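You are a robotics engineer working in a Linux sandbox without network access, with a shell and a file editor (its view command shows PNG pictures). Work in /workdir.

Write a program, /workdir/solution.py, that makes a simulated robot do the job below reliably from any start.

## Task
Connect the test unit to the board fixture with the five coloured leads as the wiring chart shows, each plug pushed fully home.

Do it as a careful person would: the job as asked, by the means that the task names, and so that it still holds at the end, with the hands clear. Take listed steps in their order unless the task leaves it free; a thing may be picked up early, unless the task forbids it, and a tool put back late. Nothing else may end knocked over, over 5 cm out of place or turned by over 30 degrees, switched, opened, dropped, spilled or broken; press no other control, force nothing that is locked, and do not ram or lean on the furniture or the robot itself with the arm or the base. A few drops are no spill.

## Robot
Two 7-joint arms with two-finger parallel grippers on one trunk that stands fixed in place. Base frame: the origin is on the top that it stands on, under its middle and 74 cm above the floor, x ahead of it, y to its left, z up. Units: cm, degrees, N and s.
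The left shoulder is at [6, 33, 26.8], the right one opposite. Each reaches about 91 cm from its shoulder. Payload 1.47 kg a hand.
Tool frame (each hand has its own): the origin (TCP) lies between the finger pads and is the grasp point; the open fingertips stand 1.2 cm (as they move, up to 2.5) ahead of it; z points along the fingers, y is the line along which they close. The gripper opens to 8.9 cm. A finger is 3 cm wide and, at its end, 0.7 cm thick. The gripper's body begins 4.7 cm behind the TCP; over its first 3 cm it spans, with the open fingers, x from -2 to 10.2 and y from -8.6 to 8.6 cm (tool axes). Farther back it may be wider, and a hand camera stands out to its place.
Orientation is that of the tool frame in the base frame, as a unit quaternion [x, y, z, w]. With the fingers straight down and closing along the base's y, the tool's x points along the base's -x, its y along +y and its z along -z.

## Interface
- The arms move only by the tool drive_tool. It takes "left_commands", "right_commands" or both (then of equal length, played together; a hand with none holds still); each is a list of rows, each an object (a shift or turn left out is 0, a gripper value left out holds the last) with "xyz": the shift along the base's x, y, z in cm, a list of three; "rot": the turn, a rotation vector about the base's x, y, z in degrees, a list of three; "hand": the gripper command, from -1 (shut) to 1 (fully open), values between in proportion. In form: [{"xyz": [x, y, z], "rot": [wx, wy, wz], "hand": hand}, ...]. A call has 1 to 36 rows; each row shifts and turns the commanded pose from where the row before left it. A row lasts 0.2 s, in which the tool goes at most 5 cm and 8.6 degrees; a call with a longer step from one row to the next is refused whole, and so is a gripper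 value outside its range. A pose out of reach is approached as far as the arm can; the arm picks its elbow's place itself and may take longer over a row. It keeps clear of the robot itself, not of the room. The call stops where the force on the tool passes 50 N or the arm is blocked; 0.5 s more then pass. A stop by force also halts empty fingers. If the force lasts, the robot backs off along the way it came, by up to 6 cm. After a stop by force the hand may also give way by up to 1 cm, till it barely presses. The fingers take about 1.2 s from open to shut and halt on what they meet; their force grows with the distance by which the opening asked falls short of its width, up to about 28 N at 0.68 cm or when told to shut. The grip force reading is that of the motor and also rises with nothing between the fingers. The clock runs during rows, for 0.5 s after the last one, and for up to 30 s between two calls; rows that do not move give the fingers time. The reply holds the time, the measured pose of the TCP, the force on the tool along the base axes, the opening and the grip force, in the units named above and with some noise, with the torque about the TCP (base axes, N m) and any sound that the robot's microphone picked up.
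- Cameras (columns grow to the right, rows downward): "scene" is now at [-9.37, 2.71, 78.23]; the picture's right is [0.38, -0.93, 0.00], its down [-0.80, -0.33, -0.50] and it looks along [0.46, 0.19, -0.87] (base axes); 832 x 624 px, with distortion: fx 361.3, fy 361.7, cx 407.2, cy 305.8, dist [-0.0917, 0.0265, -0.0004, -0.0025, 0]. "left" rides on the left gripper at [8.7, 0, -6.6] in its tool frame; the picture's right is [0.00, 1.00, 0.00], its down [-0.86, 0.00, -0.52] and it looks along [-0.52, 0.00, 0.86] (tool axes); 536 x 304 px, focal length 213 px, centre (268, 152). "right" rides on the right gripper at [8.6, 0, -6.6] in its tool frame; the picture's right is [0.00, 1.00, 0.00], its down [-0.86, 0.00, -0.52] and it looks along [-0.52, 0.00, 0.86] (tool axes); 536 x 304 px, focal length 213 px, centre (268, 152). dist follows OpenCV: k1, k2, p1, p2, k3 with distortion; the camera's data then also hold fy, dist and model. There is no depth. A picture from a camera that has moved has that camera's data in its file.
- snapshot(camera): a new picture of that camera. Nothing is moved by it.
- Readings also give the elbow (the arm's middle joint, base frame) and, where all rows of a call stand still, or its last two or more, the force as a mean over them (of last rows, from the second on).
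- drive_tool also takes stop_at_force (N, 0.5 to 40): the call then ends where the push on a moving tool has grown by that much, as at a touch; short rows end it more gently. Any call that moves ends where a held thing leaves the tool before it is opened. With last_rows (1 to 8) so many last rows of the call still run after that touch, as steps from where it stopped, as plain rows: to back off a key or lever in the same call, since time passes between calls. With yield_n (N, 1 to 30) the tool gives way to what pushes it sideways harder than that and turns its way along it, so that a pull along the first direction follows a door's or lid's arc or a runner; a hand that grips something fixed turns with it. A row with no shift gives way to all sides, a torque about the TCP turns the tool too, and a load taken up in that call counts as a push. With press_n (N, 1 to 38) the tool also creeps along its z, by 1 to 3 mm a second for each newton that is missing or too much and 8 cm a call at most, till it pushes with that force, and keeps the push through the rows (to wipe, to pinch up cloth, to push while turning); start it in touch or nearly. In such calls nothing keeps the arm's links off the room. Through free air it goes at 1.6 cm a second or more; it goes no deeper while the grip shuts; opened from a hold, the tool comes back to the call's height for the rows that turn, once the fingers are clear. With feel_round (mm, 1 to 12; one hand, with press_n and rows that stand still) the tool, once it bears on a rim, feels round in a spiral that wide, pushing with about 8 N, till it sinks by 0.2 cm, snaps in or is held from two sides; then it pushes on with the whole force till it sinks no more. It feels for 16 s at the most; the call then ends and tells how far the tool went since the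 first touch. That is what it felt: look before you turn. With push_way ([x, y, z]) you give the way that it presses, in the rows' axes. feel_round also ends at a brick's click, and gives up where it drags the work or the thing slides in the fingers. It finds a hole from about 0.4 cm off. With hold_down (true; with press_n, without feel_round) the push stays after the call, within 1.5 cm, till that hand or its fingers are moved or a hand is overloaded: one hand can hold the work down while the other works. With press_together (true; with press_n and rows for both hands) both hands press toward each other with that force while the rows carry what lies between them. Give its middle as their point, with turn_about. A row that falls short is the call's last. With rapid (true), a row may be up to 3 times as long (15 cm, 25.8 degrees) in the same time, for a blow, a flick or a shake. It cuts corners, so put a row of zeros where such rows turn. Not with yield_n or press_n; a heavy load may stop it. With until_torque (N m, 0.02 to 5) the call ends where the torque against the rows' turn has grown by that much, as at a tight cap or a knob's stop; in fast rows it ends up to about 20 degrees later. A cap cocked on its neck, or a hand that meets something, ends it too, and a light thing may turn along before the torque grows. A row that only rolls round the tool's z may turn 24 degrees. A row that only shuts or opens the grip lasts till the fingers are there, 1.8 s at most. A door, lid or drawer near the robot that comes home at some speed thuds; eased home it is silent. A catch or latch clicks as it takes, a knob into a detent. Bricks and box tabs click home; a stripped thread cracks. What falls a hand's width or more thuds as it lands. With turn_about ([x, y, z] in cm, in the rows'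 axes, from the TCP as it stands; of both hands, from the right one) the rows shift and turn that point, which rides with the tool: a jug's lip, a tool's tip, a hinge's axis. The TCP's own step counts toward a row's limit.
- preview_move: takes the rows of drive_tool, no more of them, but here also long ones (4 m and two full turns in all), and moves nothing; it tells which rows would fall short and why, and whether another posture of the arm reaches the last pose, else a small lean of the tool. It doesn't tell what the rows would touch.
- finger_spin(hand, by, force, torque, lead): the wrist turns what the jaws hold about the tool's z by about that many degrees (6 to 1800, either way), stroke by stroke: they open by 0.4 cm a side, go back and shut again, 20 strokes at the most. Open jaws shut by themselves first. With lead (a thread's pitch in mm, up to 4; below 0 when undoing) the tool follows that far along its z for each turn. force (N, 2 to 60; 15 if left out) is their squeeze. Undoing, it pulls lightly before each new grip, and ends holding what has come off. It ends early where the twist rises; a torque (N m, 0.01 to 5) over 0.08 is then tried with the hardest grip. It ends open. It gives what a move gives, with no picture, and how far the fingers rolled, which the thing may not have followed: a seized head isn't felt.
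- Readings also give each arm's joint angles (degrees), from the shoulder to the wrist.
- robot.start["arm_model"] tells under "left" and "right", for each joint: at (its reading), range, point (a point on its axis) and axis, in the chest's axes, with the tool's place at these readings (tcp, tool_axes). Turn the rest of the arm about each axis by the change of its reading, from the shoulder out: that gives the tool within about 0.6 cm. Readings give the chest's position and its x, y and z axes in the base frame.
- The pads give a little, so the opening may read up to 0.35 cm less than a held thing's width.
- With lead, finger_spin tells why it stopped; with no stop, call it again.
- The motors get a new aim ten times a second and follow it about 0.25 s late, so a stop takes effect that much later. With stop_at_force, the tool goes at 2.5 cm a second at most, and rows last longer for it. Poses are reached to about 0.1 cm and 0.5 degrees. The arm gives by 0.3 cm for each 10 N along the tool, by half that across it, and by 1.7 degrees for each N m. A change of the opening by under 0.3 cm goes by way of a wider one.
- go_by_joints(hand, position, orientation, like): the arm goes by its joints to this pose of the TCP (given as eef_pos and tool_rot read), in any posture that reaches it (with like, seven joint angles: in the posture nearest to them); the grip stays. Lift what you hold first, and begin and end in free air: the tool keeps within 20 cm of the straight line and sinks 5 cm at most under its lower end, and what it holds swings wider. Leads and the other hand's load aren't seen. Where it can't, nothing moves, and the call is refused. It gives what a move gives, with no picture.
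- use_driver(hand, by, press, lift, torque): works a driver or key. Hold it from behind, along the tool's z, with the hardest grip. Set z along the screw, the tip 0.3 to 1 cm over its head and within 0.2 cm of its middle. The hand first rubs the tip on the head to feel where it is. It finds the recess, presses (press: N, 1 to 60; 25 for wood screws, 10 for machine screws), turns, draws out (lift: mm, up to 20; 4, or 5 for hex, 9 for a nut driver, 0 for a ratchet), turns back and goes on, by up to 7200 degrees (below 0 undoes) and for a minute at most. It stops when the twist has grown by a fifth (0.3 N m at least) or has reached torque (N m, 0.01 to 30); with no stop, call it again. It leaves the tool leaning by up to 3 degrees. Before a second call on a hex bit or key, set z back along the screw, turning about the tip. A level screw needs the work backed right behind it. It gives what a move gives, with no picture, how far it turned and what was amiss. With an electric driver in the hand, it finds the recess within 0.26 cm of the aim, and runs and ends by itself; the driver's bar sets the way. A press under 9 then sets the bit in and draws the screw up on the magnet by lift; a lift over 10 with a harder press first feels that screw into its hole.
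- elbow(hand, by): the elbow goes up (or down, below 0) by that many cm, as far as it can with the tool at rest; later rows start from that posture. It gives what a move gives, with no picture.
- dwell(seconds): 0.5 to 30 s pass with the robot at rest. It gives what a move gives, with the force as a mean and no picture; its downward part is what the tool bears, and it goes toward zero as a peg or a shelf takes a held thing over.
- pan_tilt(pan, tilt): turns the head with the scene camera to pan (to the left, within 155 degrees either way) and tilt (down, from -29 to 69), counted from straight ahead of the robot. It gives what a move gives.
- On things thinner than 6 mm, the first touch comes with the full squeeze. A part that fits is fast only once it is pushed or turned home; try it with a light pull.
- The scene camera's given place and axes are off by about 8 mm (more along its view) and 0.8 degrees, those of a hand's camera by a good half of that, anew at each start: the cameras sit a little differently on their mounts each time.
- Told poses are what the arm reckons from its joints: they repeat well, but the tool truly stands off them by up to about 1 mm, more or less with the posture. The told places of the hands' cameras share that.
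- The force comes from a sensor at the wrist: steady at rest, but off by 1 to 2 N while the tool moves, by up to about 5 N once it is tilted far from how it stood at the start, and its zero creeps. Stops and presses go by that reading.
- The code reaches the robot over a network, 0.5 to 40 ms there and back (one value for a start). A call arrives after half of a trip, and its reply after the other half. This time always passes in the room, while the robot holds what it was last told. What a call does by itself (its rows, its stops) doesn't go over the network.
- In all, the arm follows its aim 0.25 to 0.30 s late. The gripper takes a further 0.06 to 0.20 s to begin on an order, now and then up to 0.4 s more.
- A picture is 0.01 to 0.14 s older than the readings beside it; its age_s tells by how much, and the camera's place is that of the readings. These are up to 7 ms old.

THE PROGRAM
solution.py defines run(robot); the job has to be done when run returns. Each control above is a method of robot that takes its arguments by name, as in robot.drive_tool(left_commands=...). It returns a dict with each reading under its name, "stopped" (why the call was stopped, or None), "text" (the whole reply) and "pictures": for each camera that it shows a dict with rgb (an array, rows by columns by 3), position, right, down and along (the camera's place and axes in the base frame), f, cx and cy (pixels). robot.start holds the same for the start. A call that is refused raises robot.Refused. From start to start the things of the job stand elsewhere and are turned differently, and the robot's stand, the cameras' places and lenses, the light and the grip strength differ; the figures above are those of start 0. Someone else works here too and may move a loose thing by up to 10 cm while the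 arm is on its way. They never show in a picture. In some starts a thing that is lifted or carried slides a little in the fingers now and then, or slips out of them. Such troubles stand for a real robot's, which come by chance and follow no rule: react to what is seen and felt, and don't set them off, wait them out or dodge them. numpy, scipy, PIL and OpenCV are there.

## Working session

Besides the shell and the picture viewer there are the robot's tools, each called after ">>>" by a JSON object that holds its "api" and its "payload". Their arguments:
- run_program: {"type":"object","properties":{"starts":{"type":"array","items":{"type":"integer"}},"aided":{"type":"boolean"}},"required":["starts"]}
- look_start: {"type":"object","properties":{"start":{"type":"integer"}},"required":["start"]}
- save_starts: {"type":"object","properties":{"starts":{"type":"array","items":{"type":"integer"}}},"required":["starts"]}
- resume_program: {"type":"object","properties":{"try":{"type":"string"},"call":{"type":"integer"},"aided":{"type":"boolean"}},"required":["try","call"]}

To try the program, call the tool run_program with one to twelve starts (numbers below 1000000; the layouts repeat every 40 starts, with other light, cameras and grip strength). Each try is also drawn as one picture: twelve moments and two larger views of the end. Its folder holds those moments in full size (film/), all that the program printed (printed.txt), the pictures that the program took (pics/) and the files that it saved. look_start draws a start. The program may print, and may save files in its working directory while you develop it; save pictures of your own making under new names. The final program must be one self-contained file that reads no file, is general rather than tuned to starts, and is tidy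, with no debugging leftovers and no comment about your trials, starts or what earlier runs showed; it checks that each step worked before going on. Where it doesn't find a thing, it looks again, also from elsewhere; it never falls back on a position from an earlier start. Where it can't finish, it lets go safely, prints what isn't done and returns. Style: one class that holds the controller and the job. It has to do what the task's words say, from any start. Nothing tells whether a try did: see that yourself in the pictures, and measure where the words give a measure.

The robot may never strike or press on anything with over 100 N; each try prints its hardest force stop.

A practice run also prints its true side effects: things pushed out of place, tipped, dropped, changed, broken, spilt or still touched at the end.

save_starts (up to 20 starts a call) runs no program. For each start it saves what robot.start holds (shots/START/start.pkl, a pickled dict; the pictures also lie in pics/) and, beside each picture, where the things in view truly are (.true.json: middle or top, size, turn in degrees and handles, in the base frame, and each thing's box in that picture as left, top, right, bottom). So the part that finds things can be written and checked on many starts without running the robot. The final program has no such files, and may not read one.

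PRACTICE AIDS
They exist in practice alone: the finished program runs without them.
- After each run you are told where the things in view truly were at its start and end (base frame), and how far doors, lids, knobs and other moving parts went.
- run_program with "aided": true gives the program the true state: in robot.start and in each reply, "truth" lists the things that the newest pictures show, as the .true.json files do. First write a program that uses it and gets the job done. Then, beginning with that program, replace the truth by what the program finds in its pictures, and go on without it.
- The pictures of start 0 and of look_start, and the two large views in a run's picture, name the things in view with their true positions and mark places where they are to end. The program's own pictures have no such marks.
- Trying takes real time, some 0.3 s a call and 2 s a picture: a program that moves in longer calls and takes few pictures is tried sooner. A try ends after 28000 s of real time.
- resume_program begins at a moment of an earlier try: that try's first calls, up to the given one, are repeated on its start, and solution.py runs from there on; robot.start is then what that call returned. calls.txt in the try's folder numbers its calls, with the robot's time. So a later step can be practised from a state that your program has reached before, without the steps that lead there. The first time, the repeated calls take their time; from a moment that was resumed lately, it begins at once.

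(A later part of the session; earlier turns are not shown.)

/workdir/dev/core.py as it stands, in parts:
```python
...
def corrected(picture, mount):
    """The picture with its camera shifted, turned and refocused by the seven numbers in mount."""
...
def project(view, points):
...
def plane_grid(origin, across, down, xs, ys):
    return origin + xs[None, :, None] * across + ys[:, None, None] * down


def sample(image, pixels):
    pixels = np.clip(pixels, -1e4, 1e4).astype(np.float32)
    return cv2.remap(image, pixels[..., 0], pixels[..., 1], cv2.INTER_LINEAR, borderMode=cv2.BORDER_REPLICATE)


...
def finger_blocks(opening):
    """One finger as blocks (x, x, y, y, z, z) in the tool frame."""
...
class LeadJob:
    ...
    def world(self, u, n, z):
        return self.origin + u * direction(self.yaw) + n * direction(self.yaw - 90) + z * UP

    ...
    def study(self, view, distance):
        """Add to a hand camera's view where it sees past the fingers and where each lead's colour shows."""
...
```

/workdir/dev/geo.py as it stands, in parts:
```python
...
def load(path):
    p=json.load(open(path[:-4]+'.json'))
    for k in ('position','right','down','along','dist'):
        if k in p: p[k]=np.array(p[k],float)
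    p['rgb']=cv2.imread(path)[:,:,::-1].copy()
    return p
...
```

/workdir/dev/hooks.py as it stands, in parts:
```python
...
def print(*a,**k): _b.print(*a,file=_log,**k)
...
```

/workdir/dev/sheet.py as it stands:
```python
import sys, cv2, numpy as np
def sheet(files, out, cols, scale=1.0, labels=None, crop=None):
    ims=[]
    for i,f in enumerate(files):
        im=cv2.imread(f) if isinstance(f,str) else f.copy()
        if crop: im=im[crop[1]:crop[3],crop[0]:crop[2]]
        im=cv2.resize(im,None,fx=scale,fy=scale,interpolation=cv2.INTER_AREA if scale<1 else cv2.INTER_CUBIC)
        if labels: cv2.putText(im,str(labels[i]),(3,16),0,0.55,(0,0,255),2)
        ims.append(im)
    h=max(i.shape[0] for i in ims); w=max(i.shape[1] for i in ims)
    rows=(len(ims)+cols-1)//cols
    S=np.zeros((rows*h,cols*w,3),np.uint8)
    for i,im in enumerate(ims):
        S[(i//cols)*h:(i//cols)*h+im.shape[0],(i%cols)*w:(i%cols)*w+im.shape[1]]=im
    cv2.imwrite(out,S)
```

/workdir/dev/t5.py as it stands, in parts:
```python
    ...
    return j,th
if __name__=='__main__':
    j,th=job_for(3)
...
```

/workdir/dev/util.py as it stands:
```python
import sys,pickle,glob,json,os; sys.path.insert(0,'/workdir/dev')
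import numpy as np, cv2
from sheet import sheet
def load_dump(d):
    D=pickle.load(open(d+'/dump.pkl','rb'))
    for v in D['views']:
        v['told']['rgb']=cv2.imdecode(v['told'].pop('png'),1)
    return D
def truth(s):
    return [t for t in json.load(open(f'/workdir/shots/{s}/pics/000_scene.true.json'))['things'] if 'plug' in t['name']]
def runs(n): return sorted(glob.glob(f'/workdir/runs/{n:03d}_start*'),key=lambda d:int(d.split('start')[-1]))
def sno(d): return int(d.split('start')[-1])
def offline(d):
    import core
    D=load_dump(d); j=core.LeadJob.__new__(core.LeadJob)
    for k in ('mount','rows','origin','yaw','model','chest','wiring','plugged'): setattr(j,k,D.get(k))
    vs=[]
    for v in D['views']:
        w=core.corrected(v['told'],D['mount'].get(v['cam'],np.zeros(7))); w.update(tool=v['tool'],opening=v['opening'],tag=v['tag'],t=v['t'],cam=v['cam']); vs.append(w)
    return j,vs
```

```bash
cd /workdir; cat > dev/sl.sh <<'EOF'
#!/bin/bash
# short log
for d in /workdir/runs/$1_start*; do [ -n "$2" ] && [ "${d##*start}" != "$2" ] && continue; echo "== ${d##*/}"; grep -v '^  \[' $d/log.txt | grep -v '^STOCK' | sed "s/'the [a-z]* tool went since the first touch: //; s/'stopped in row . ([a-z]* hand): //" | cut -c1-170; done
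EOF
chmod +x dev/sl.sh; dev/sl.sh 011
```

```text
== 011_start0
PULL green 0 [-34.   -0.7   0.6] right [-27.4  -0.    2.5] [-22.   16.8   4. ]
HANDLE green 1 [14.9  4.2  0.6] left (0, 0, 19) True
closeup green [14.9   4.2   0.65] -11 0.86 0.0
PULL green 1 [15.1  3.8  0.6] right [-21.1  16.6   2.5] [-36.4  25.2   4. ]
HANDLE black 1 [30.6  1.5  0.6] left (0, 0, 19) True
closeup black [30.65  1.5   0.65] 0 0.73 0.0
push black 1 short -0.12 [-0.07 -0.12  0.25] 1.37 [[-0.94, 0.95, 0.15', 'heard: snap', it sank and bears again, or is']
HANDLE black 0 [-15.4  17.2   0.6] right (0, 0, 0) True
closeup black [-15.4   17.25   0.65] -120 0.46 0.0
PULL black 0 [16.9  0.5  0.6] left [ 6.  11.8  2.5] [ 3.2 25.2  4. ]
PULL black 0 [16.7  0.5  0.6] left [ 7.3 14.1  2.5] [ 2.  25.2  4. ]
PULL black 0 [16.7  0.5  0.6] left [ 7.8 14.2  2.5] [ 0.8 25.2  4. ]
PULL black 0 [16.4  0.4  0.6] left [13.6 15.   2.5] [ 6.8 25.2  4. ]
PULL black 0 [16.5  0.5  0.6] left [13.5 14.9  2.5] [ 6.8 25.2  4. ]
PULL black 0 [16.5  0.6  0.6] left [13.3 15.   2.5] [ 6.8 25.2  4. ]
PULL green 1 [-0.7 11.6  0.6] right [-7.8 12.6  2.5] [-16.  12.   4.]
PULL blue 1 [-4.  14.1  0.6] right [-31.3  24.8   2.5] [-37.6  25.2   4. ]
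HANDLE black 1 [ 7.9 14.6  0.6] left (0, 0, 0) True
closeup black [ 7.86 14.58  0.65] 116 0.76 0.0
push black 1 short -0.05 [-0.   -0.05  0.17] 1.3 [[-0.48, 0.44, 0.12', 'heard: snap', it sank and bears again, or is']
HANDLE black 0 [-19.1  17.6   0.6] right (0, 0, 0) True
closeup black [-19.15  17.55   0.65] 169 0.55 0.0
push black 0 short 0.13 [0.03 0.13 0.22] 1.3 [[-0.27, 0.25, 0.1', it sank and bears again, or i']
put down at [-17.8  10.7   3. ]
HANDLE black 0 [-18.3  10.7   0.6] right (0, 0, 0) True
closeup black [-18.25  10.65   0.65] -162 0.48 0.0
PULL black 0 [10.1  0.6  0.6] left [12.4 14.9  2.5] [18.8 25.2  4. ]
PULL black 0 [-18.   10.7   0.6] right [-13.   11.5   2.5] [-4.  15.6  4. ]
PULL black 0 [10.3  0.6  0.6] left [19.1 11.7  2.5] [22.4 24.   4. ]
PULL black 0 [-9.1 14.1  0.6] right [-4.3 16.   2.5] [ 2.  15.6  4. ]
PULL green 1 [-6.6 10.8  0.6] right [-11.1   8.4   2.5] [-17.2  10.8   4. ]
HANDLE black 0 [-3.9 13.5  0.6] right (0, 0, 0) True
closeup black [-3.85 13.5   0.65] 153 0.64 0.0
push black 0 short -0.04 [ 0.1  -0.04  0.04] 1.33 [[-0.92, 0.92, 0.1', 'heard: snap', it sank and bears again, or i']
HANDLE blue 0 [-9.4 17.   0.6] right (0, 0, 0) True
closeup blue [-9.44 16.98  0.65] 18 0.9 0.0
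push blue 0 short 0.01 [0.07 0.01 0.14] 1.3 [[-0.47, 0.53, 0.1', 'heard: snap', it sank and bears again, or i']
END 3 23 940.5
== 011_start12
HANDLE black 1 [19.2  9.2  0.6] left (0, 0, 0) True
closeup black [19.22  9.18  0.65] 0 0.65 0.0
push black 1 short -0.09 [ 0.   -0.09  0.14] 1.29 [[-0.49, 0.54, 0.16', 'heard: snap', it sank and bears again, or is']
HANDLE blue 0 [-21.    9.    0.6] right (0, 0, 0) True
closeup blue [-20.95   9.     0.65] -176 0.84 0.0
push blue 0 short 0.24 [-0.03  0.24  0.13] 1.33 [[-0.98, 0.9, 0.19', 'heard: snap', it sank and bears again, or i']
HANDLE red 1 [15.3 14.6  0.6] left (0, 0, 0) True
closeup red [15.43 14.55  0.65] 0 0.75 0.0
push red 1 short -0.01 [-0.04 -0.01  0.18] 1.29 [[-0.48, 0.5, 0.18]', 'heard: snap', it sank and bears again, or is']
HANDLE blue 1 [29.   7.1  0.6] left (0, 0, 0) True
closeup blue [29.    7.05  0.65] -4 0.76 0.0
push blue 1 short -0.11 [-0.02 -0.11  0.21] 1.29 [[-0.51, 0.55, 0.22', 'heard: snap', it sank and bears again, or is']
HANDLE black 0 [-26.5  10.8   0.6] right (0, 0, 0) True
closeup black [-26.5   10.8    0.65] 176 0.61 0.0
push black 0 short 0.12 [-0.07  0.12  0.15] 1.33 [[-0.48, 0.48, 0.1', 'heard: snap', it sank and bears again, or i']
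HANDLE green 1 [24.4 17.7  0.6] left (0, 0, 0) True
closeup green [24.74 17.71  0.65] -3 0.75 0.0
push green 1 short -0.16 [-0.19 -0.16 -0.2 ] 1.33 [[-1.12, 0.92, -0.3', 'heard: snap', it sank and bears again, or is']
HANDLE green 0 [-21.9  21.3   0.6] right (0, 0, 0) True
closeup green [-21.87  21.34   0.65] -174 0.79 0.0
push green 0 short 0.28 [-0.07  0.28  0.15] 1.33 [[-0.98, 0.92, 0.1', 'heard: snap', it sank and bears again, or i']
HANDLE red 0 [-32.8  14.7   0.6] right (0, 0, 0) True
closeup red [-32.83  14.72   0.65] 175 0.78 0.0
push red 0 short 0.12 [-0.17  0.12  0.04] 1.33 [[-0.44, 0.42, 0.0', 'heard: snap', it sank and bears again, or i']
HANDLE yellow 0 [-11.   25.3   0.6] right (0, 0, 0) True
closeup yellow [-11.03  25.33   0.65] -166 0.87 0.0
push yellow 0 short 2.45 [0.08 2.45 0.03] 1.33 []
put down at [-3.3 21.5  3. ]
PULL green 0 [20.8  0.5  0.6] left [12.4 17.2  2.5] [ 3.2 21.6  4. ]
PULL green 0 [15.6  0.5  0.6] left [11.3 17.6  2.5] [ 8.  25.2  4. ]
PULL red 1 [-25.6  -1.9   0.6] right [-16.6  14.1   2.5] [-13.6  25.2   4. ]
PULL green 0 [15.5  0.5  0.6] left [14.  16.4  2.5] [28.4 25.2  4. ]
PULL red 1 [-25.5  -1.8   0.6] right [-16.7  14.4   2.5] [-13.6  25.2   4. ]
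PULL green 0 [15.8  0.5  0.6] left [16.  15.   2.5] [ 6.8 25.2  4. ]
PULL red 1 [-25.5  -1.8   0.6] right [-17.1  14.5   2.5] [-12.4  25.2   4. ]
PULL green 0 [15.6  0.5  0.6] left [15.3 15.7  2.5] [28.4 25.2  4. ]
PULL red 1 [-25.4  -1.8   0.6] right [-17.2  14.5   2.5] [-12.4  25.2   4. ]
PULL green 0 [20.7  0.5  0.6] left [16.2 15.1  2.5] [ 2.  22.8  4. ]
PULL green 0 [15.6  0.5  0.6] left [14.6 16.5  2.5] [28.4 25.2  4. ]
PULL red 1 [-25.5  -1.6   0.6] right [-17.3  14.5   2.5] [-12.4  25.2   4. ]
PULL green 0 [15.8  0.5  0.6] left [16.  15.   2.5] [ 6.8 25.2  4. ]
PULL green 1 [17.4  2.9  0.6] left [15.4 16.   2.5] [ 5.6 22.8  4. ]
PULL red 1 [-20.6   0.6   0.6] right [-17.6  14.6   2.5] [-13.6  25.2   4. ]
END 5 23 761.3
== 011_start4
HANDLE blue 0 [-23.4   9.2   0.6] right (0, 0, 0) True
closeup blue [-23.35   9.15   0.65] -173 0.74 0.0
push blue 0 short 0.04 [0.01 0.04 0.18] 1.32 [[-0.94, 0.95, 0.2', 'heard: snap', it sank and bears again, or i']
HANDLE black 1 [11.4  8.9  0.6] left (0, 0, 0) True
closeup black [11.46  8.86  0.65] 6 0.63 0.0
push black 1 short 0.18 [0.   0.18 0.04] 1.27 [[-0.75, 0.75, 0.25', 'heard: snap', it sank and bears again, or is']
HANDLE blue 1 [28.4  7.5  0.6] left (0, 0, 0) True
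closeup blue [28.4   7.5   0.65] -5 0.8 0.0
push blue 1 short -0.06 [-0.03 -0.06  0.26] 1.27 [[-0.53, 0.54, 0.23', 'heard: snap', it sank and bears again, or is']
HANDLE green 1 [22.  14.2  0.6] left (0, 0, 0) True
closeup green [21.95 14.25  0.65] 11 0.84 0.0
push green 1 short -0.06 [-0.02 -0.06  0.13] 1.27 [[-0.48, 0.49, 0.15', 'heard: snap', it sank and bears again, or is']
HANDLE yellow 0 [-16.9  17.3   0.6] right (0, 0, 0) True
closeup yellow [-16.92  17.3    0.65] 171 0.86 0.0
push yellow 0 short -0.05 [ 0.03 -0.05  0.19] 1.32 [[-0.46, 0.47, 0.1', 'heard: snap', it sank and bears again, or i']
HANDLE black 0 [-26.8  14.3   0.6] right (0, 0, 0) True
closeup black [-26.8   14.27   0.65] 176 0.68 0.0
push black 0 short -0.03 [ 0.02 -0.03  0.12] 1.32 [[-0.92, 0.94, 0.1', 'heard: snap', it sank and bears again, or i']
HANDLE yellow 1 [26.2 19.1  0.6] left (0, 0, 0) True
closeup yellow [26.19 19.09  0.65] 2 0.9 0.0
push yellow 1 short -0.11 [ 0.   -0.11  0.13] 1.27 [[-0.47, 0.5, 0.14]', 'heard: snap', it sank and bears again, or is']
HANDLE green 0 [-20.8  25.1   0.6] right (0, 0, 0) True
closeup green [-20.82  25.08   0.65] -162 0.75 0.0
put down at [-16.6  16.6   2.7]
HANDLE green 0 [-17.8  17.    0.6] right (0, 0, 0) True
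closeup green [-17.82  16.97   0.65] 172 0.84 0.0
put down at [-19.1  13.1   3. ]
HANDLE green 0 [-19.9  13.4   0.6] right (0, 0, 0) True
closeup green [-19.9   13.35   0.65] 176 0.68 0.0
put down at [-16.7  17.8   2.8]
HANDLE green 0 [-17.8  18.2   0.6] right (0, 0, 0) True
closeup green [-17.82  18.17   0.65] 179 0.8 0.0
put down at [-19.   14.3   2.9]
HANDLE green 0 [-20.   14.6   0.6] right (0, 0, 0) True
closeup green [-20.05  14.56   0.65] 180 0.68 0.0
put down at [-16.6  17.8   2.9]
HANDLE green 0 [-17.7  18.3   0.6] right (0, 0, 0) True
closeup green [-17.65  18.3    0.65] -180 0.8 0.0
put down at [-19.   14.3   2.9]
HANDLE green 0 [-20.1  14.6   0.6] right (0, 0, 0) True
closeup green [-20.05  14.55   0.65] 180 0.71 0.0
put down at [-16.6  17.8   2.9]
HANDLE green 0 [-17.7  18.2   0.6] right (0, 0, 0) True
closeup green [-17.65  18.15   0.65] 178 0.76 0.0
put down at [-19.1  14.3   2.9]
HANDLE green 0 [-20.1  14.6   0.6] right (0, 0, 0) True
closeup green [-20.04  14.56   0.65] 180 0.74 0.0
put down at [-16.7  17.8   2.9]
HANDLE green 0 [-17.8  18.1   0.6] right (0, 0, 0) True
closeup green [-17.8   18.16   0.65] 180 0.74 0.0
put down at [-19.   14.3   2.8]
HANDLE green 0 [-19.9  14.4   0.6] right (0, 0, 0) True
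closeup green [-19.92  14.4    0.65] -180 0.66 0.0
put down at [-16.7  17.8   3. ]
HANDLE green 0 [-17.7  18.1   0.6] right (0, 0, 0) True
closeup green [-17.66  18.15   0.65] 180 0.8 0.0
put down at [-18.9  14.3   2.9]
HANDLE green 0 [-20.   14.6   0.6] right (0, 0, 0) True
closeup green [-19.98  14.6    0.65] -179 0.73 0.0
put down at [-16.6  17.8   2.9]
HANDLE green 0 [-17.8  18.2   0.6] right (0, 0, 0) True
closeup green [-17.8   18.15   0.65] 180 0.8 0.0
put down at [-19.   14.3   2.9]
HANDLE green 0 [-20.1  14.6   0.6] right (0, 0, 0) True
closeup green [-20.05  14.55   0.65] -180 0.73 0.0
put down at [-16.7  17.8   3. ]
HANDLE green 0 [-17.8  18.2   0.6] right (0, 0, 0) True
closeup green [-17.79  18.16   0.65] 180 0.8 0.0
put down at [-19.   14.3   2.9]
HANDLE green 0 [-19.9  14.5   0.6] right (0, 0, 0) True
closeup green [-19.9   14.55   0.65] 180 0.7 0.0
put down at [-16.6  17.8   2.9]
END 7 23 782.7
== 011_start5
HANDLE blue 1 [26.2  3.4  0.6] left (0, 0, 19) False
closeup blue [26.15  3.46  0.65] -7 0.74 0.0
put down at [21.8 15.4  3.1]
PULL blue 0 [-22.5   2.6   0.6] left [4.6 6.6 2.5] [16.4 24.   4. ]
PULL black 1 [8.9 1.5 0.6] left [2.8 5.8 2.5] [-7.6 22.8  4. ]
HANDLE blue 0 [-6.6  8.6  0.6] right (0, 0, 0) True
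closeup blue [-6.55  8.55  0.65] 140 0.69 0.0
push blue 0 short 0.04 [0.04 0.04 0.18] 1.27 [[-0.51, 0.46, 0.1', 'heard: snap', it sank and bears again, or i']
HANDLE green 0 [-18.6  15.3   0.6] right (0, 0, 0) True
closeup green [-18.55  15.3    0.65] -168 0.65 0.03
push green 0 short -0.04 [ 0.08 -0.04  0.03] 1.32 [[-0.48, 0.51, 0.1', 'heard: snap', it sank and bears again, or i']
PULL green 0 [-3.2  0.5  0.6] left [-2.8  5.5  2.5] [-6.4 20.4  4. ]
PULL green 0 [-3.3  0.5  0.6] left [-2.8  5.4  2.5] [-5.2 20.4  4. ]
PULL green 0 [-3.3  0.4  0.6] left [-2.8  5.5  2.5] [-5.2 20.4  4. ]
PULL green 0 [-3.3  0.5  0.6] left [-2.8  5.5  2.5] [-5.2 20.4  4. ]
PULL green 0 [-3.3  0.4  0.6] left [-2.8  5.5  2.5] [-5.2 20.4  4. ]
PULL green 0 [-3.3  0.5  0.6] left [-2.8  5.5  2.5] [-5.2 20.4  4. ]
HANDLE black 1 [ 6.6 17.7  0.6] left (0, 0, 0) True
closeup black [ 6.75 17.8   0.65] -40 0.6 0.0
push black 1 short 0.36 [0.03 0.36 0.37] 1.27 [[-0.33, 0.4, 0.27]', it sank and bears again, or is']
put down at [ 6.1 10.8  2.9]
HANDLE black 1 [11.   6.1  0.6] left (0, 0, -19) True
closeup black [11.    6.15  0.65] -156 0.59 0.0
push black 1 short -0.22 [ 0.33 -0.22  0.58] 1.32 [[-0.54, 0.97, 0.51', it sank and bears again, or is']
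put down at [12.2 10.8  3. ]
HANDLE black 1 [13.1 11.4  0.6] left (0, 0, 0) True
closeup black [13.1  11.4   0.65] -126 0.52 0.0
push black 1 short -0.02 [ 0.08 -0.02  0.21] 1.27 [[-0.4, 0.47, 0.16]', it sank and bears again, or is']
put down at [12.2 10.8  2.8]
HANDLE black 0 [-20.3   9.1   0.6] right (0, 0, 0) True
closeup black [-20.27   9.13   0.65] 175 0.66 0.0
push black 0 short -0.03 [ 0.01 -0.03  0.09] 1.32 [[-0.89, 1.1, 0.2]', 'heard: snap', it sank and bears again, or i']
HANDLE black 1 [12.7 10.8  0.6] left (0, 0, 0) True
closeup black [12.65 10.8   0.65] -40 0.47 0.0
HANDLE green 1 [30.9 10.7  0.6] left (0, 0, 0) True
closeup green [30.95 10.65  0.65] 14 0.7 0.0
push green 1 short -0.17 [ 0.   -0.17  0.11] 1.27 [[-0.49, 0.47, 0.09', 'heard: snap', it sank and bears again, or is']
HANDLE blue 1 [28.  18.   0.6] left (0, 0, 0) True
closeup blue [27.95 18.    0.65] 7 0.8 0.0
push blue 1 short -0.03 [-0.03 -0.03  0.23] 1.27 [[-0.48, 0.49, 0.18', 'heard: snap', it sank and bears again, or is']
HANDLE red 1 [23.  23.1  0.6] left (0, 0, 0) True
closeup red [23.   23.1   0.65] 0 0.81 0.0
push red 1 short -0.05 [ 0.05 -0.05  0.35] 1.27 [[-0.47, 0.55, 0.32', 'heard: snap', it sank and bears again, or is']
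HANDLE yellow 1 [27.6 24.6  0.6] left (0, 0, 0) True
closeup yellow [27.65 24.62  0.65] -8 0.87 0.0
push yellow 1 short -0.13 [ 0.03 -0.13  0.17] 1.27 [[-0.72, 0.77, 0.19', 'heard: snap', it sank and bears again, or is']
HANDLE red 0 [-29.8  19.1   0.6] right (0, 0, 0) True
closeup red [-29.8   19.05   0.65] 169 0.7 0.0
push red 0 short 0.02 [0.05 0.02 0.04] 1.32 [[-0.48, 0.45, 0.0', 'heard: snap', it sank and bears again, or i']
HANDLE yellow 0 [-25.2  25.    0.6] right (0, 0, 0) True
closeup yellow [-25.25  24.95   0.65] 175 0.84 0.0
push yellow 0 short 2.27 [ 0.02  2.27 -0.08] 1.27 []
put down at [-23.8  14.3   2.9]
HANDLE yellow 0 [-24.7  14.4   0.6] right (0, 0, 0) True
closeup yellow [-24.73  14.41   0.65] 172 0.7 0.0
push yellow 0 short 2.3 [-0.    2.3   0.09] 1.27 []
put down at [-15.5  21.3   3. ]
HANDLE yellow 0 [-16.6  20.7   0.6] right (0, 0, 0) True
closeup yellow [-16.59  20.71   0.65] 165 0.65 0.0
push yellow 0 short 2.34 [ 0.09  2.34 -0.  ] 1.27 []
put down at [-23.8  15.5   2.9]
END 7 23 876.0
```

```bash
cd /workdir; f(){ sed 's/ e\[[^]]*\]//' | cut -c1-210; }; grep -A13 -m1 '^closeup green \[-20.82' runs/011_start4/log.txt | f; grep -A13 -m1 '^closeup yellow \[-25.25' runs/011_start5/log.txt | f;  grep -A5 -m1 '^closeup green \[14.9' runs/011_start0/log.txt | f
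cd dev; cat > pv.py <<'EOF'
# pv.py run start t0 t1 [tagfilter] : sheet of the program's pictures in a time span
from util import *
d=f'/workdir/runs/{int(sys.argv[1]):03d}_start{sys.argv[2]}'; j,vs=offline(d)
t0,t1=float(sys.argv[3]),float(sys.argv[4]); tag=sys.argv[5] if len(sys.argv)>5 else ''
sel=[v for v in vs if t0<=v['t']<=t1 and tag in v['tag']][:9]
sheet([v['rgb'][:,:,::-1] for v in sel],'/workdir/view/a.png',3,1,labels=[f"{v['t']:.0f} {v['tag']}" for v in sel])
EOF
```

```text
closeup green [-20.82  25.08   0.65] -162 0.75 0.0
  [266.2] r ->[-20.24  24.87   4.52] h108 F[0.1, 0.4, -0.1] o2.2 q[138 -60 -94 139 -72  66  29]   
  [268.7] r ->[-20.18  24.89   2.66] h108 F[-0.1, -0.1, 0.0] o2.2 q[140 -60 -97 139 -74  64  30]   
  [270.4] r ->[-20.22  24.93   2.65] h108 F[-0.02, 0.08, -0.07] o1.32 q[140 -60 -97 139 -74  64  30]   
  [272.4] r ->[-18.81  24.41   8.83] h108 F[0.1, 0.0, -0.4] o1.32 q[138 -59 -87 136 -65  70  27]   
  [275.5] r ->[-7.28 11.41  8.81] h19 F[-0.2, 0.2, 0.0] o1.32 q[175 -75 -90 107 -76  86 128] NOT-ARRIVED  
put down at [-16.6  16.6   2.7]
  [278.4] r ->[-16.54  16.72   8.78] h106 F[0.2, 0.3, 0.1] o1.32 q[156 -82 -83 129 -79  90  44]   
  [279.8] r ->[-16.52  16.67   4.47] h106 F[0.2, 0.1, -0.4] o1.32 q[156 -84 -89 130 -84  87  44]   
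  [282.3] r ->[-16.55  16.7    2.66] h106 F[-0.1, 0.2, 0.1] o1.32 q[156 -84 -91 130 -86  85  44]   
  [283.6] r ->[-16.55  16.7    2.66] h106 F[0.0, 0.08, 0.0] o2.2 q[156 -84 -91 130 -86  85  44]   
  [284.9] r ->[-16.58  16.67  17.04] h106 F[0.0, 0.0, -0.2] o2.2 q[157 -77 -72 124 -69  97  43]   
  [288.4] r ->[-21.02  18.46  24.02] h0 F[0.01, 0.1, -0.01] o8.85 q[141 -60 -63 128 -50  90 141]   
  [290.1] l ->[21.01 18.49 23.96] h0 F[-0.13, -0.52, -0.07] o8.85 q[  4  11   2 102   0  67 -39]   
closeup yellow [-25.25  24.95   0.65] 175 0.84 0.0
  [726.1] r ->[-24.73  24.91   4.63] h85 F[-0.3, -0.3, -0.3] o2.15 q[121 -84 -84 157 -83  87  58]   
  [728.7] r ->[-24.64  24.94   2.91] h85 F[-0.3, 0.6, -0.1] o2.15 q[121 -84 -88 157 -86  85  58]   
  [730.5] r ->[-24.64  24.94   2.91] h85 F[-0.19, 0.62, -0.09] o1.32 q[121 -84 -88 157 -86  85  58]   
  [732.7] r ->[-23.21  25.04   8.77] h85 F[-0.2, 0.7, -0.6] o1.32 q[124 -83 -77 153 -75  90  57]   
  [736.1] r ->[-12.62   5.21   8.74] h-0 F[0.0, 0.0, -0.4] o1.32 q[173 -67 -89 125 -71  78 161]   
  [737.5] r ->[-12.65   4.7    6.15] h-0 F[0.0, 0.7, -0.3] o1.32 q[175 -68 -93 125 -73  75 162]   
push yellow 0 short 2.27 [ 0.02  2.27 -0.08] 1.27 []
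  [751.6] r ->[-12.6    5.48   6.12] h-0 F[-0.7, 0.3, -0.3] o1.27 q[173 -68 -93 126 -73  75 161]   
  [753.2] r ->[-12.65   8.51   8.84] h-0 F[0.0, 0.2, -0.3] o1.27 q[167 -67 -88 127 -70  78 158]   
put down at [-23.8  14.3   2.9]
  [756.7] r ->[-23.83  14.23   8.86] h103 F[-0.2, -0.1, -0.5] o1.32 q[144 -81 -77 152 -75  88  59]   
  [758.1] r ->[-23.83  14.23   4.71] h103 F[-0.4, -0.2, -0.6] o1.32 q[145 -81 -85 152 -82  84  59]   
  [760.7] r ->[-23.84  14.24   2.92] h103 F[-0.3, 0.2, -0.2] o1.32 q[145 -81 -89 153 -85  82  60]   
closeup green [14.9   4.2   0.65] -11 0.86 0.0
  [87.5] l ->[14.14  5.48  5.26] h-101 F[0.0, 0.4, 0.3] o2.2 q[  -1   16    4  128  -21   50 -128]   
  [90.3] l ->[14.25  4.95  3.42] h-101 F[-0.3, 0.5, 0.4] o2.2 q[  -1   18    4  128  -22   47 -127]   
  [92.0] l ->[14.3   5.04  3.64] h-101 F[-0.64, 0.01, 2.28] o0.0 q[  -1   18    4  128  -22   48 -127]   
  [93.6] l ->[14.28  4.91  3.47] h-101 F[-0.3, 0.33, 1.63] o2.2 q[  -1   18    4  129  -22   47 -127]   
  [96.5] r ->[-21.09  18.46  24.09] h0 F[0.1, 0.21, 0.22] o8.89 q[ 39  -8  13 123   2  65  96]   
```

```bash
cd /workdir/dev; cat > t7.py <<'EOF'
from util import *
from core import *
ims=[];lab=[]
for s,(t0,t1) in ((0,(80,92)),(0,(130,175)),(5,(190,200)),(12,(330,372))):
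    j,vs=offline(f'/workdir/runs/011_start{s}')
    sel=[v for v in vs if t0<=v['t']<=t1]
    print(s,[(round(v['t']),v['tag'],v['cam'][0]) for v in sel])
EOF
python3 t7.py; grep -B1 '^STOCK' /workdir/runs/011_start5/log.txt | cut -c1-22 | paste - - - | head -9;  grep -B1 '^STOCK' /workdir/runs/011_start12/log.txt | cut -c1-22 | paste - - - | sed -n 8,13p
```

```text
0 [(86, 'hover', 'l')]
0 [(133, 'take_stock', 'r'), (133, 'take_stock', 'l'), (141, 'hover', 'l'), (149, 'pick_up', 'l'), (155, 'plug_in', 'l'), (165, 'take_stock', 'r'), (165, 'take_stock', 'l'), (174, 'hover', 'r')]
5 []
12 [(338, 'plug_in', 'r'), (356, 'take_stock', 'r'), (356, 'take_stock', 'l'), (363, 'hover', 'l'), (372, 'pull_free', 'l')]
  [39.9] r ->[-21.04  	STOCK 0 [('blue', -22,	--
  [71.1] l ->[21.02 18	STOCK 0 [('blue', -22,	--
  [103.3] l ->[20.98 1	STOCK 0 [('black', 9, 	--
  [135.0] l ->[20.95 1	STOCK 0 [('blue', -7, 	--
  [166.8] l ->[20.97 1	STOCK 1 [('green', -19	--
  [205.9] r ->[-21.05 	STOCK 1 [('green', -3,	--
  [223.7] r ->[-21.08 	STOCK 1 [('green', -3,	--
  [241.9] r ->[-21.01 	STOCK 1 [('black', 6, 	--
  [259.2] r ->[-21.11 	STOCK 1 [('black', 6, 	--
  [271.9] l ->[20.98 1	STOCK 6 [('green', 21,	--
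  [304.6] l ->[20.98 1	STOCK 7 [('green', 21,	--
  [355.9] l ->[20.97 1	STOCK 7 [('green', 21,	--
  [379.1] l ->[21.01 1	STOCK 6 [('green', 16,	--
  [404.5] l ->[21.04 1	STOCK 6 [('red', -26, 	--
  [433.8] l ->[20.98 1	STOCK 6 [('green', 15,	--
```

```bash
cd /workdir/dev; cat > t7.py <<'EOF'
from util import *
from core import *
ims=[];lab=[]
for s,t,tag,cam in ((0,86,'hover','l'),(0,174,'hover','r'),(5,206,'take','r'),(12,272,'take','r'),(12,356,'take','l'),(12,356,'take','r')):
    j,vs=offline(f'/workdir/runs/011_start{s}')
    v=min([v for v in vs if tag in v['tag'] and v['cam'][0]==cam],key=lambda v:abs(v['t']-t)-0)
    if tag=='take': v=[w for w in vs if abs(w['t']-t)<9 and 'take' in w['tag'] and w['cam'][0]==cam][0]
    ims.append(v['rgb'][:,:,::-1]); lab.append(f"{s} {v['t']:.0f}")
j,vs=offline(f'/workdir/runs/011_start5')
k=[v for v in vs if v['tag']=='hover']
for v in k[11:14]: ims.append(v['rgb'][:,:,::-1]); lab.append(f"5 {v['t']:.0f}")
sheet(ims,'/workdir/view/a.png',3,1.1,labels=lab)
EOF
python3 t7.py
```

```text
(no output)
```

View /workdir/view/a.png

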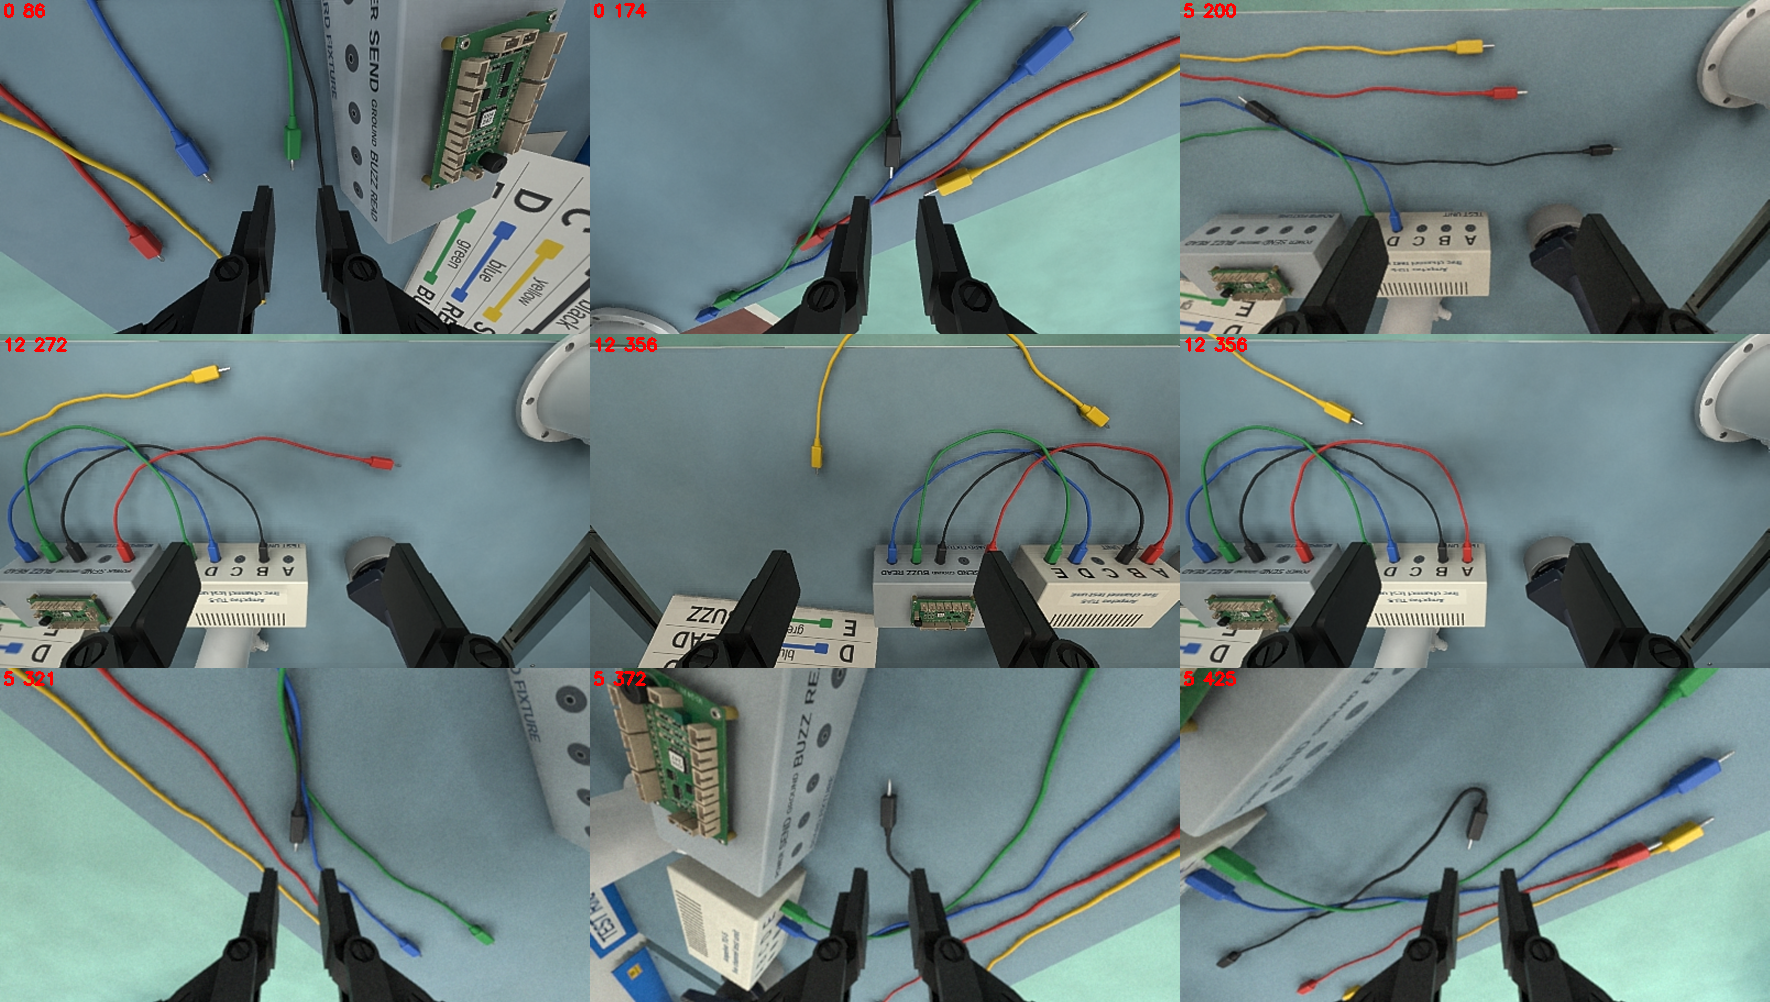

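```bash
cd /workdir/dev; cat > t8.py <<'EOF'
from util import *
from core import *
import re
def closeups(run,colour=None):
    for d in runs(run):
        j,vs=offline(d); L=open(d+'/log.txt').read().split('\n')
        for i,l in enumerate(L):
            if l.startswith('closeup') and (colour is None or colour in l):
                t=float(re.match(r'\s*\[([\d.]+)\]',L[i-1]).group(1))
                v=min((v for v in vs if v['tag']=='hover'),key=lambda v:abs(v['t']-t))
                x=re.findall(r'-?\d+\.?\d*',l)
                yield sno(d),j,v,l.split()[1],j.world(float(x[0]),float(x[1]),.65),float(x[3])+j.yaw
if __name__=='__main__':
    ims=[]
    for s,j,v,c,at,hd in closeups(11,'black'):
        j.study(v,20); x,y=project(v,at).astype(int); cr=lambda im:im[y-45:y+45,x-30:x+30]
        b=np.median(v['rgb'][20:120].reshape(-1,3),axis=0); r=(cv2.GaussianBlur(v['rgb'].astype(np.float32),(0,0),.7)+4)/(b+4)
        g=lambda a:np.repeat(np.clip(a*255,0,255).astype(np.uint8)[...,None],3,2)
        ims.append(np.vstack([cr(v['rgb'][:,:,::-1]),g(cr(v['cover'][4])),g(cr((r[...,0]-r[...,2])/r.mean(2)*2+.3))]))
        print(s,r[y-2:y+3,x-2:x+3].mean((0,1)).round(2),end=' ')
    sheet(ims,'/workdir/view/a.png',15,2)
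EOF
python3 t8.py
```

```text
0 [0.39 0.34 0.33] 0 [0.64 0.54 0.5 ] 0 [0.4  0.34 0.33] 0 [0.46 0.4  0.38] 0 [0.46 0.4  0.37] 0 [0.45 0.39 0.36] 4 [0.48 0.41 0.39] 4 [0.39 0.35 0.35] 5 [0.62 0.52 0.49] 5 [0.58 0.5  0.48] 5 [0.62 0.53 0.51] 5 [0.39 0.34 0.33] 5 [0.51 0.44 0.41] 12 [0.39 0.35 0.34] 12 [0.32 0.27 0.27] 
```

View /workdir/view/a.png

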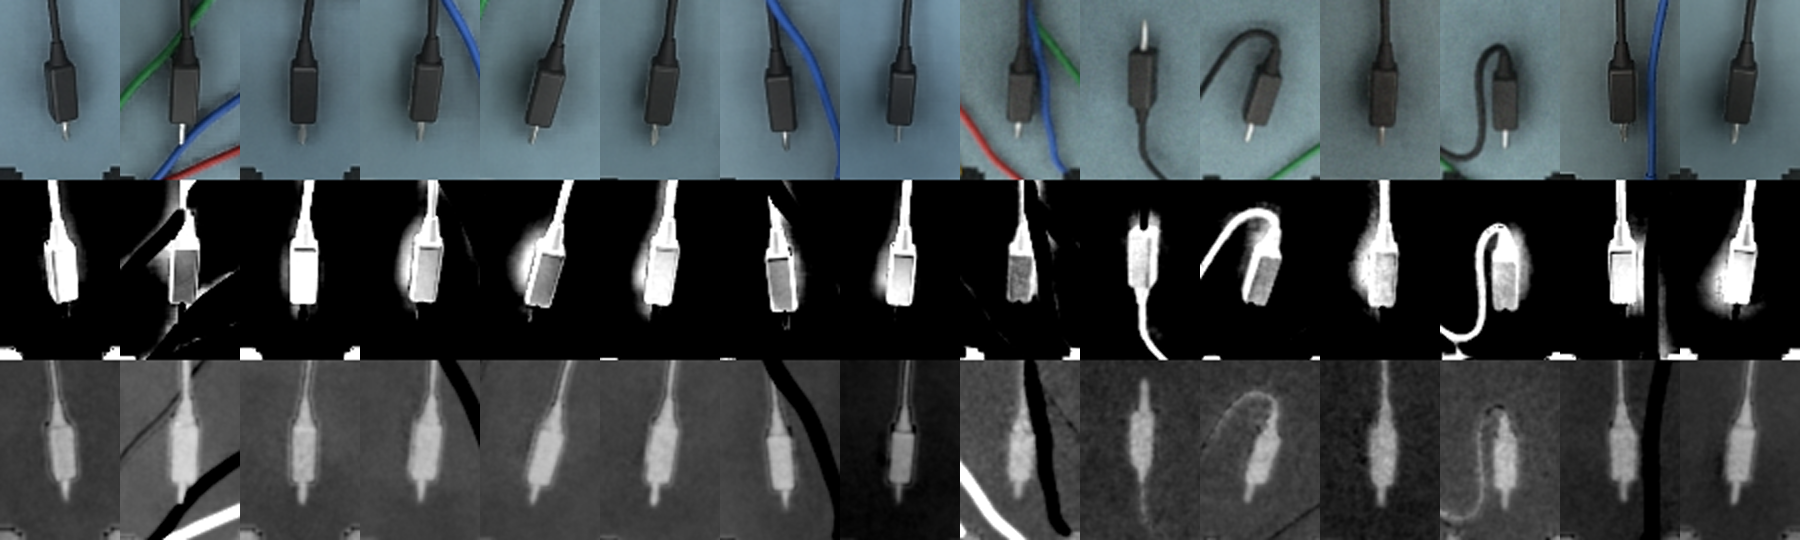

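```bash
cd /workdir/dev; cat > t9.py <<'EOF'
from util import *
from core import *
j,vs=offline('/workdir/runs/011_start0')
v=min((v for v in vs if v['tag']=='hover'),key=lambda v:abs(v['t']-174)); P,A=v['tool']; ims=[]
for x in (1.0,):
    pts=plane_grid(P+A[:,0]*x,A[:,1],-A[:,2],np.arange(-7,7,.025),np.arange(-3,5,.025))
    im=sample(v['rgb'],project(v,pts))[:,:,::-1].copy(); im=np.clip(im*1.6,0,255).astype(np.uint8)
    for b in finger_blocks(v['opening']):
        cv2.rectangle(im,(int((b[2]+7)*40),int((3-b[4])*40)),(int((b[3]+7)*40),int((3-b[5])*40)),(0,0,255),1)
    ims.append(im)
# the right hand as the head camera sees it
for s in (3,12):
    st=pickle.load(open(f'/workdir/shots/{s}/start.pkl','rb')); w=corrected(st['pictures']['scene'],np.zeros(7))
    P=np.array(st['right_eef_pos']); A=Rotation.from_quat(st['right_tool_rot']).as_matrix()
    pts=plane_grid(P-A[:,0]*1,A[:,1],-A[:,2],np.arange(-11,11,.04),np.arange(-4,9,.04))
    im=np.clip(sample(w['rgb'],project(w,pts))[:,:,::-1]*1.5,0,255).astype(np.uint8)
    for b in finger_blocks(8.9)+[(0,0,-6,6,-9,-4.7)]:
        cv2.rectangle(im,(int((b[2]+11)*25),int((4-b[4])*25)),(int((b[3]+11)*25),int((4-b[5])*25)),(0,0,255),1)
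    ims.append(im)
sheet(ims,'/workdir/view/a.png',3,1)
for s in range(30):
    th=json.load(open(f'/workdir/shots/{s}/pics/000_scene.true.json'))['things']
    c=[t for t in th if 'chart' in t['name']]
    if c: print(s,c[0]['centre'][:2],c[0]['yaw'],end='; ')
EOF
python3 t9.py
```

```text
1 [50.4, 79.0] 32.0; 2 [40.9, 74.2] 34.0; 3 [44.0, 70.7] 35.0; 4 [50.2, 71.1] 31.0; 6 [42.0, 67.2] 31.0; 7 [41.6, 69.7] 27.0; 8 [48.6, 77.9] 37.0; 9 [36.5, 62.0] 33.0; 10 [43.4, 64.0] 31.0; 11 [32.0, 62.8] 18.0; 12 [40.4, 72.3] 36.0; 13 [47.6, 74.7] 34.0; 14 [31.5, 65.4] 24.0; 15 [40.6, 72.0] 21.0; 16 [48.7, 78.1] 38.0; 17 [43.0, 72.2] 31.0; 19 [37.4, 72.7] 33.0; 20 [44.0, 82.1] 31.0; 21 [46.8, 72.8] 23.0; 22 [42.4, 66.7] 32.0; 26 [49.3, 78.1] 38.0; 27 [45.3, 70.5] 33.0; 28 [43.0, 76.6] 38.0; 29 [37.4, 73.6] 30.0; 
```

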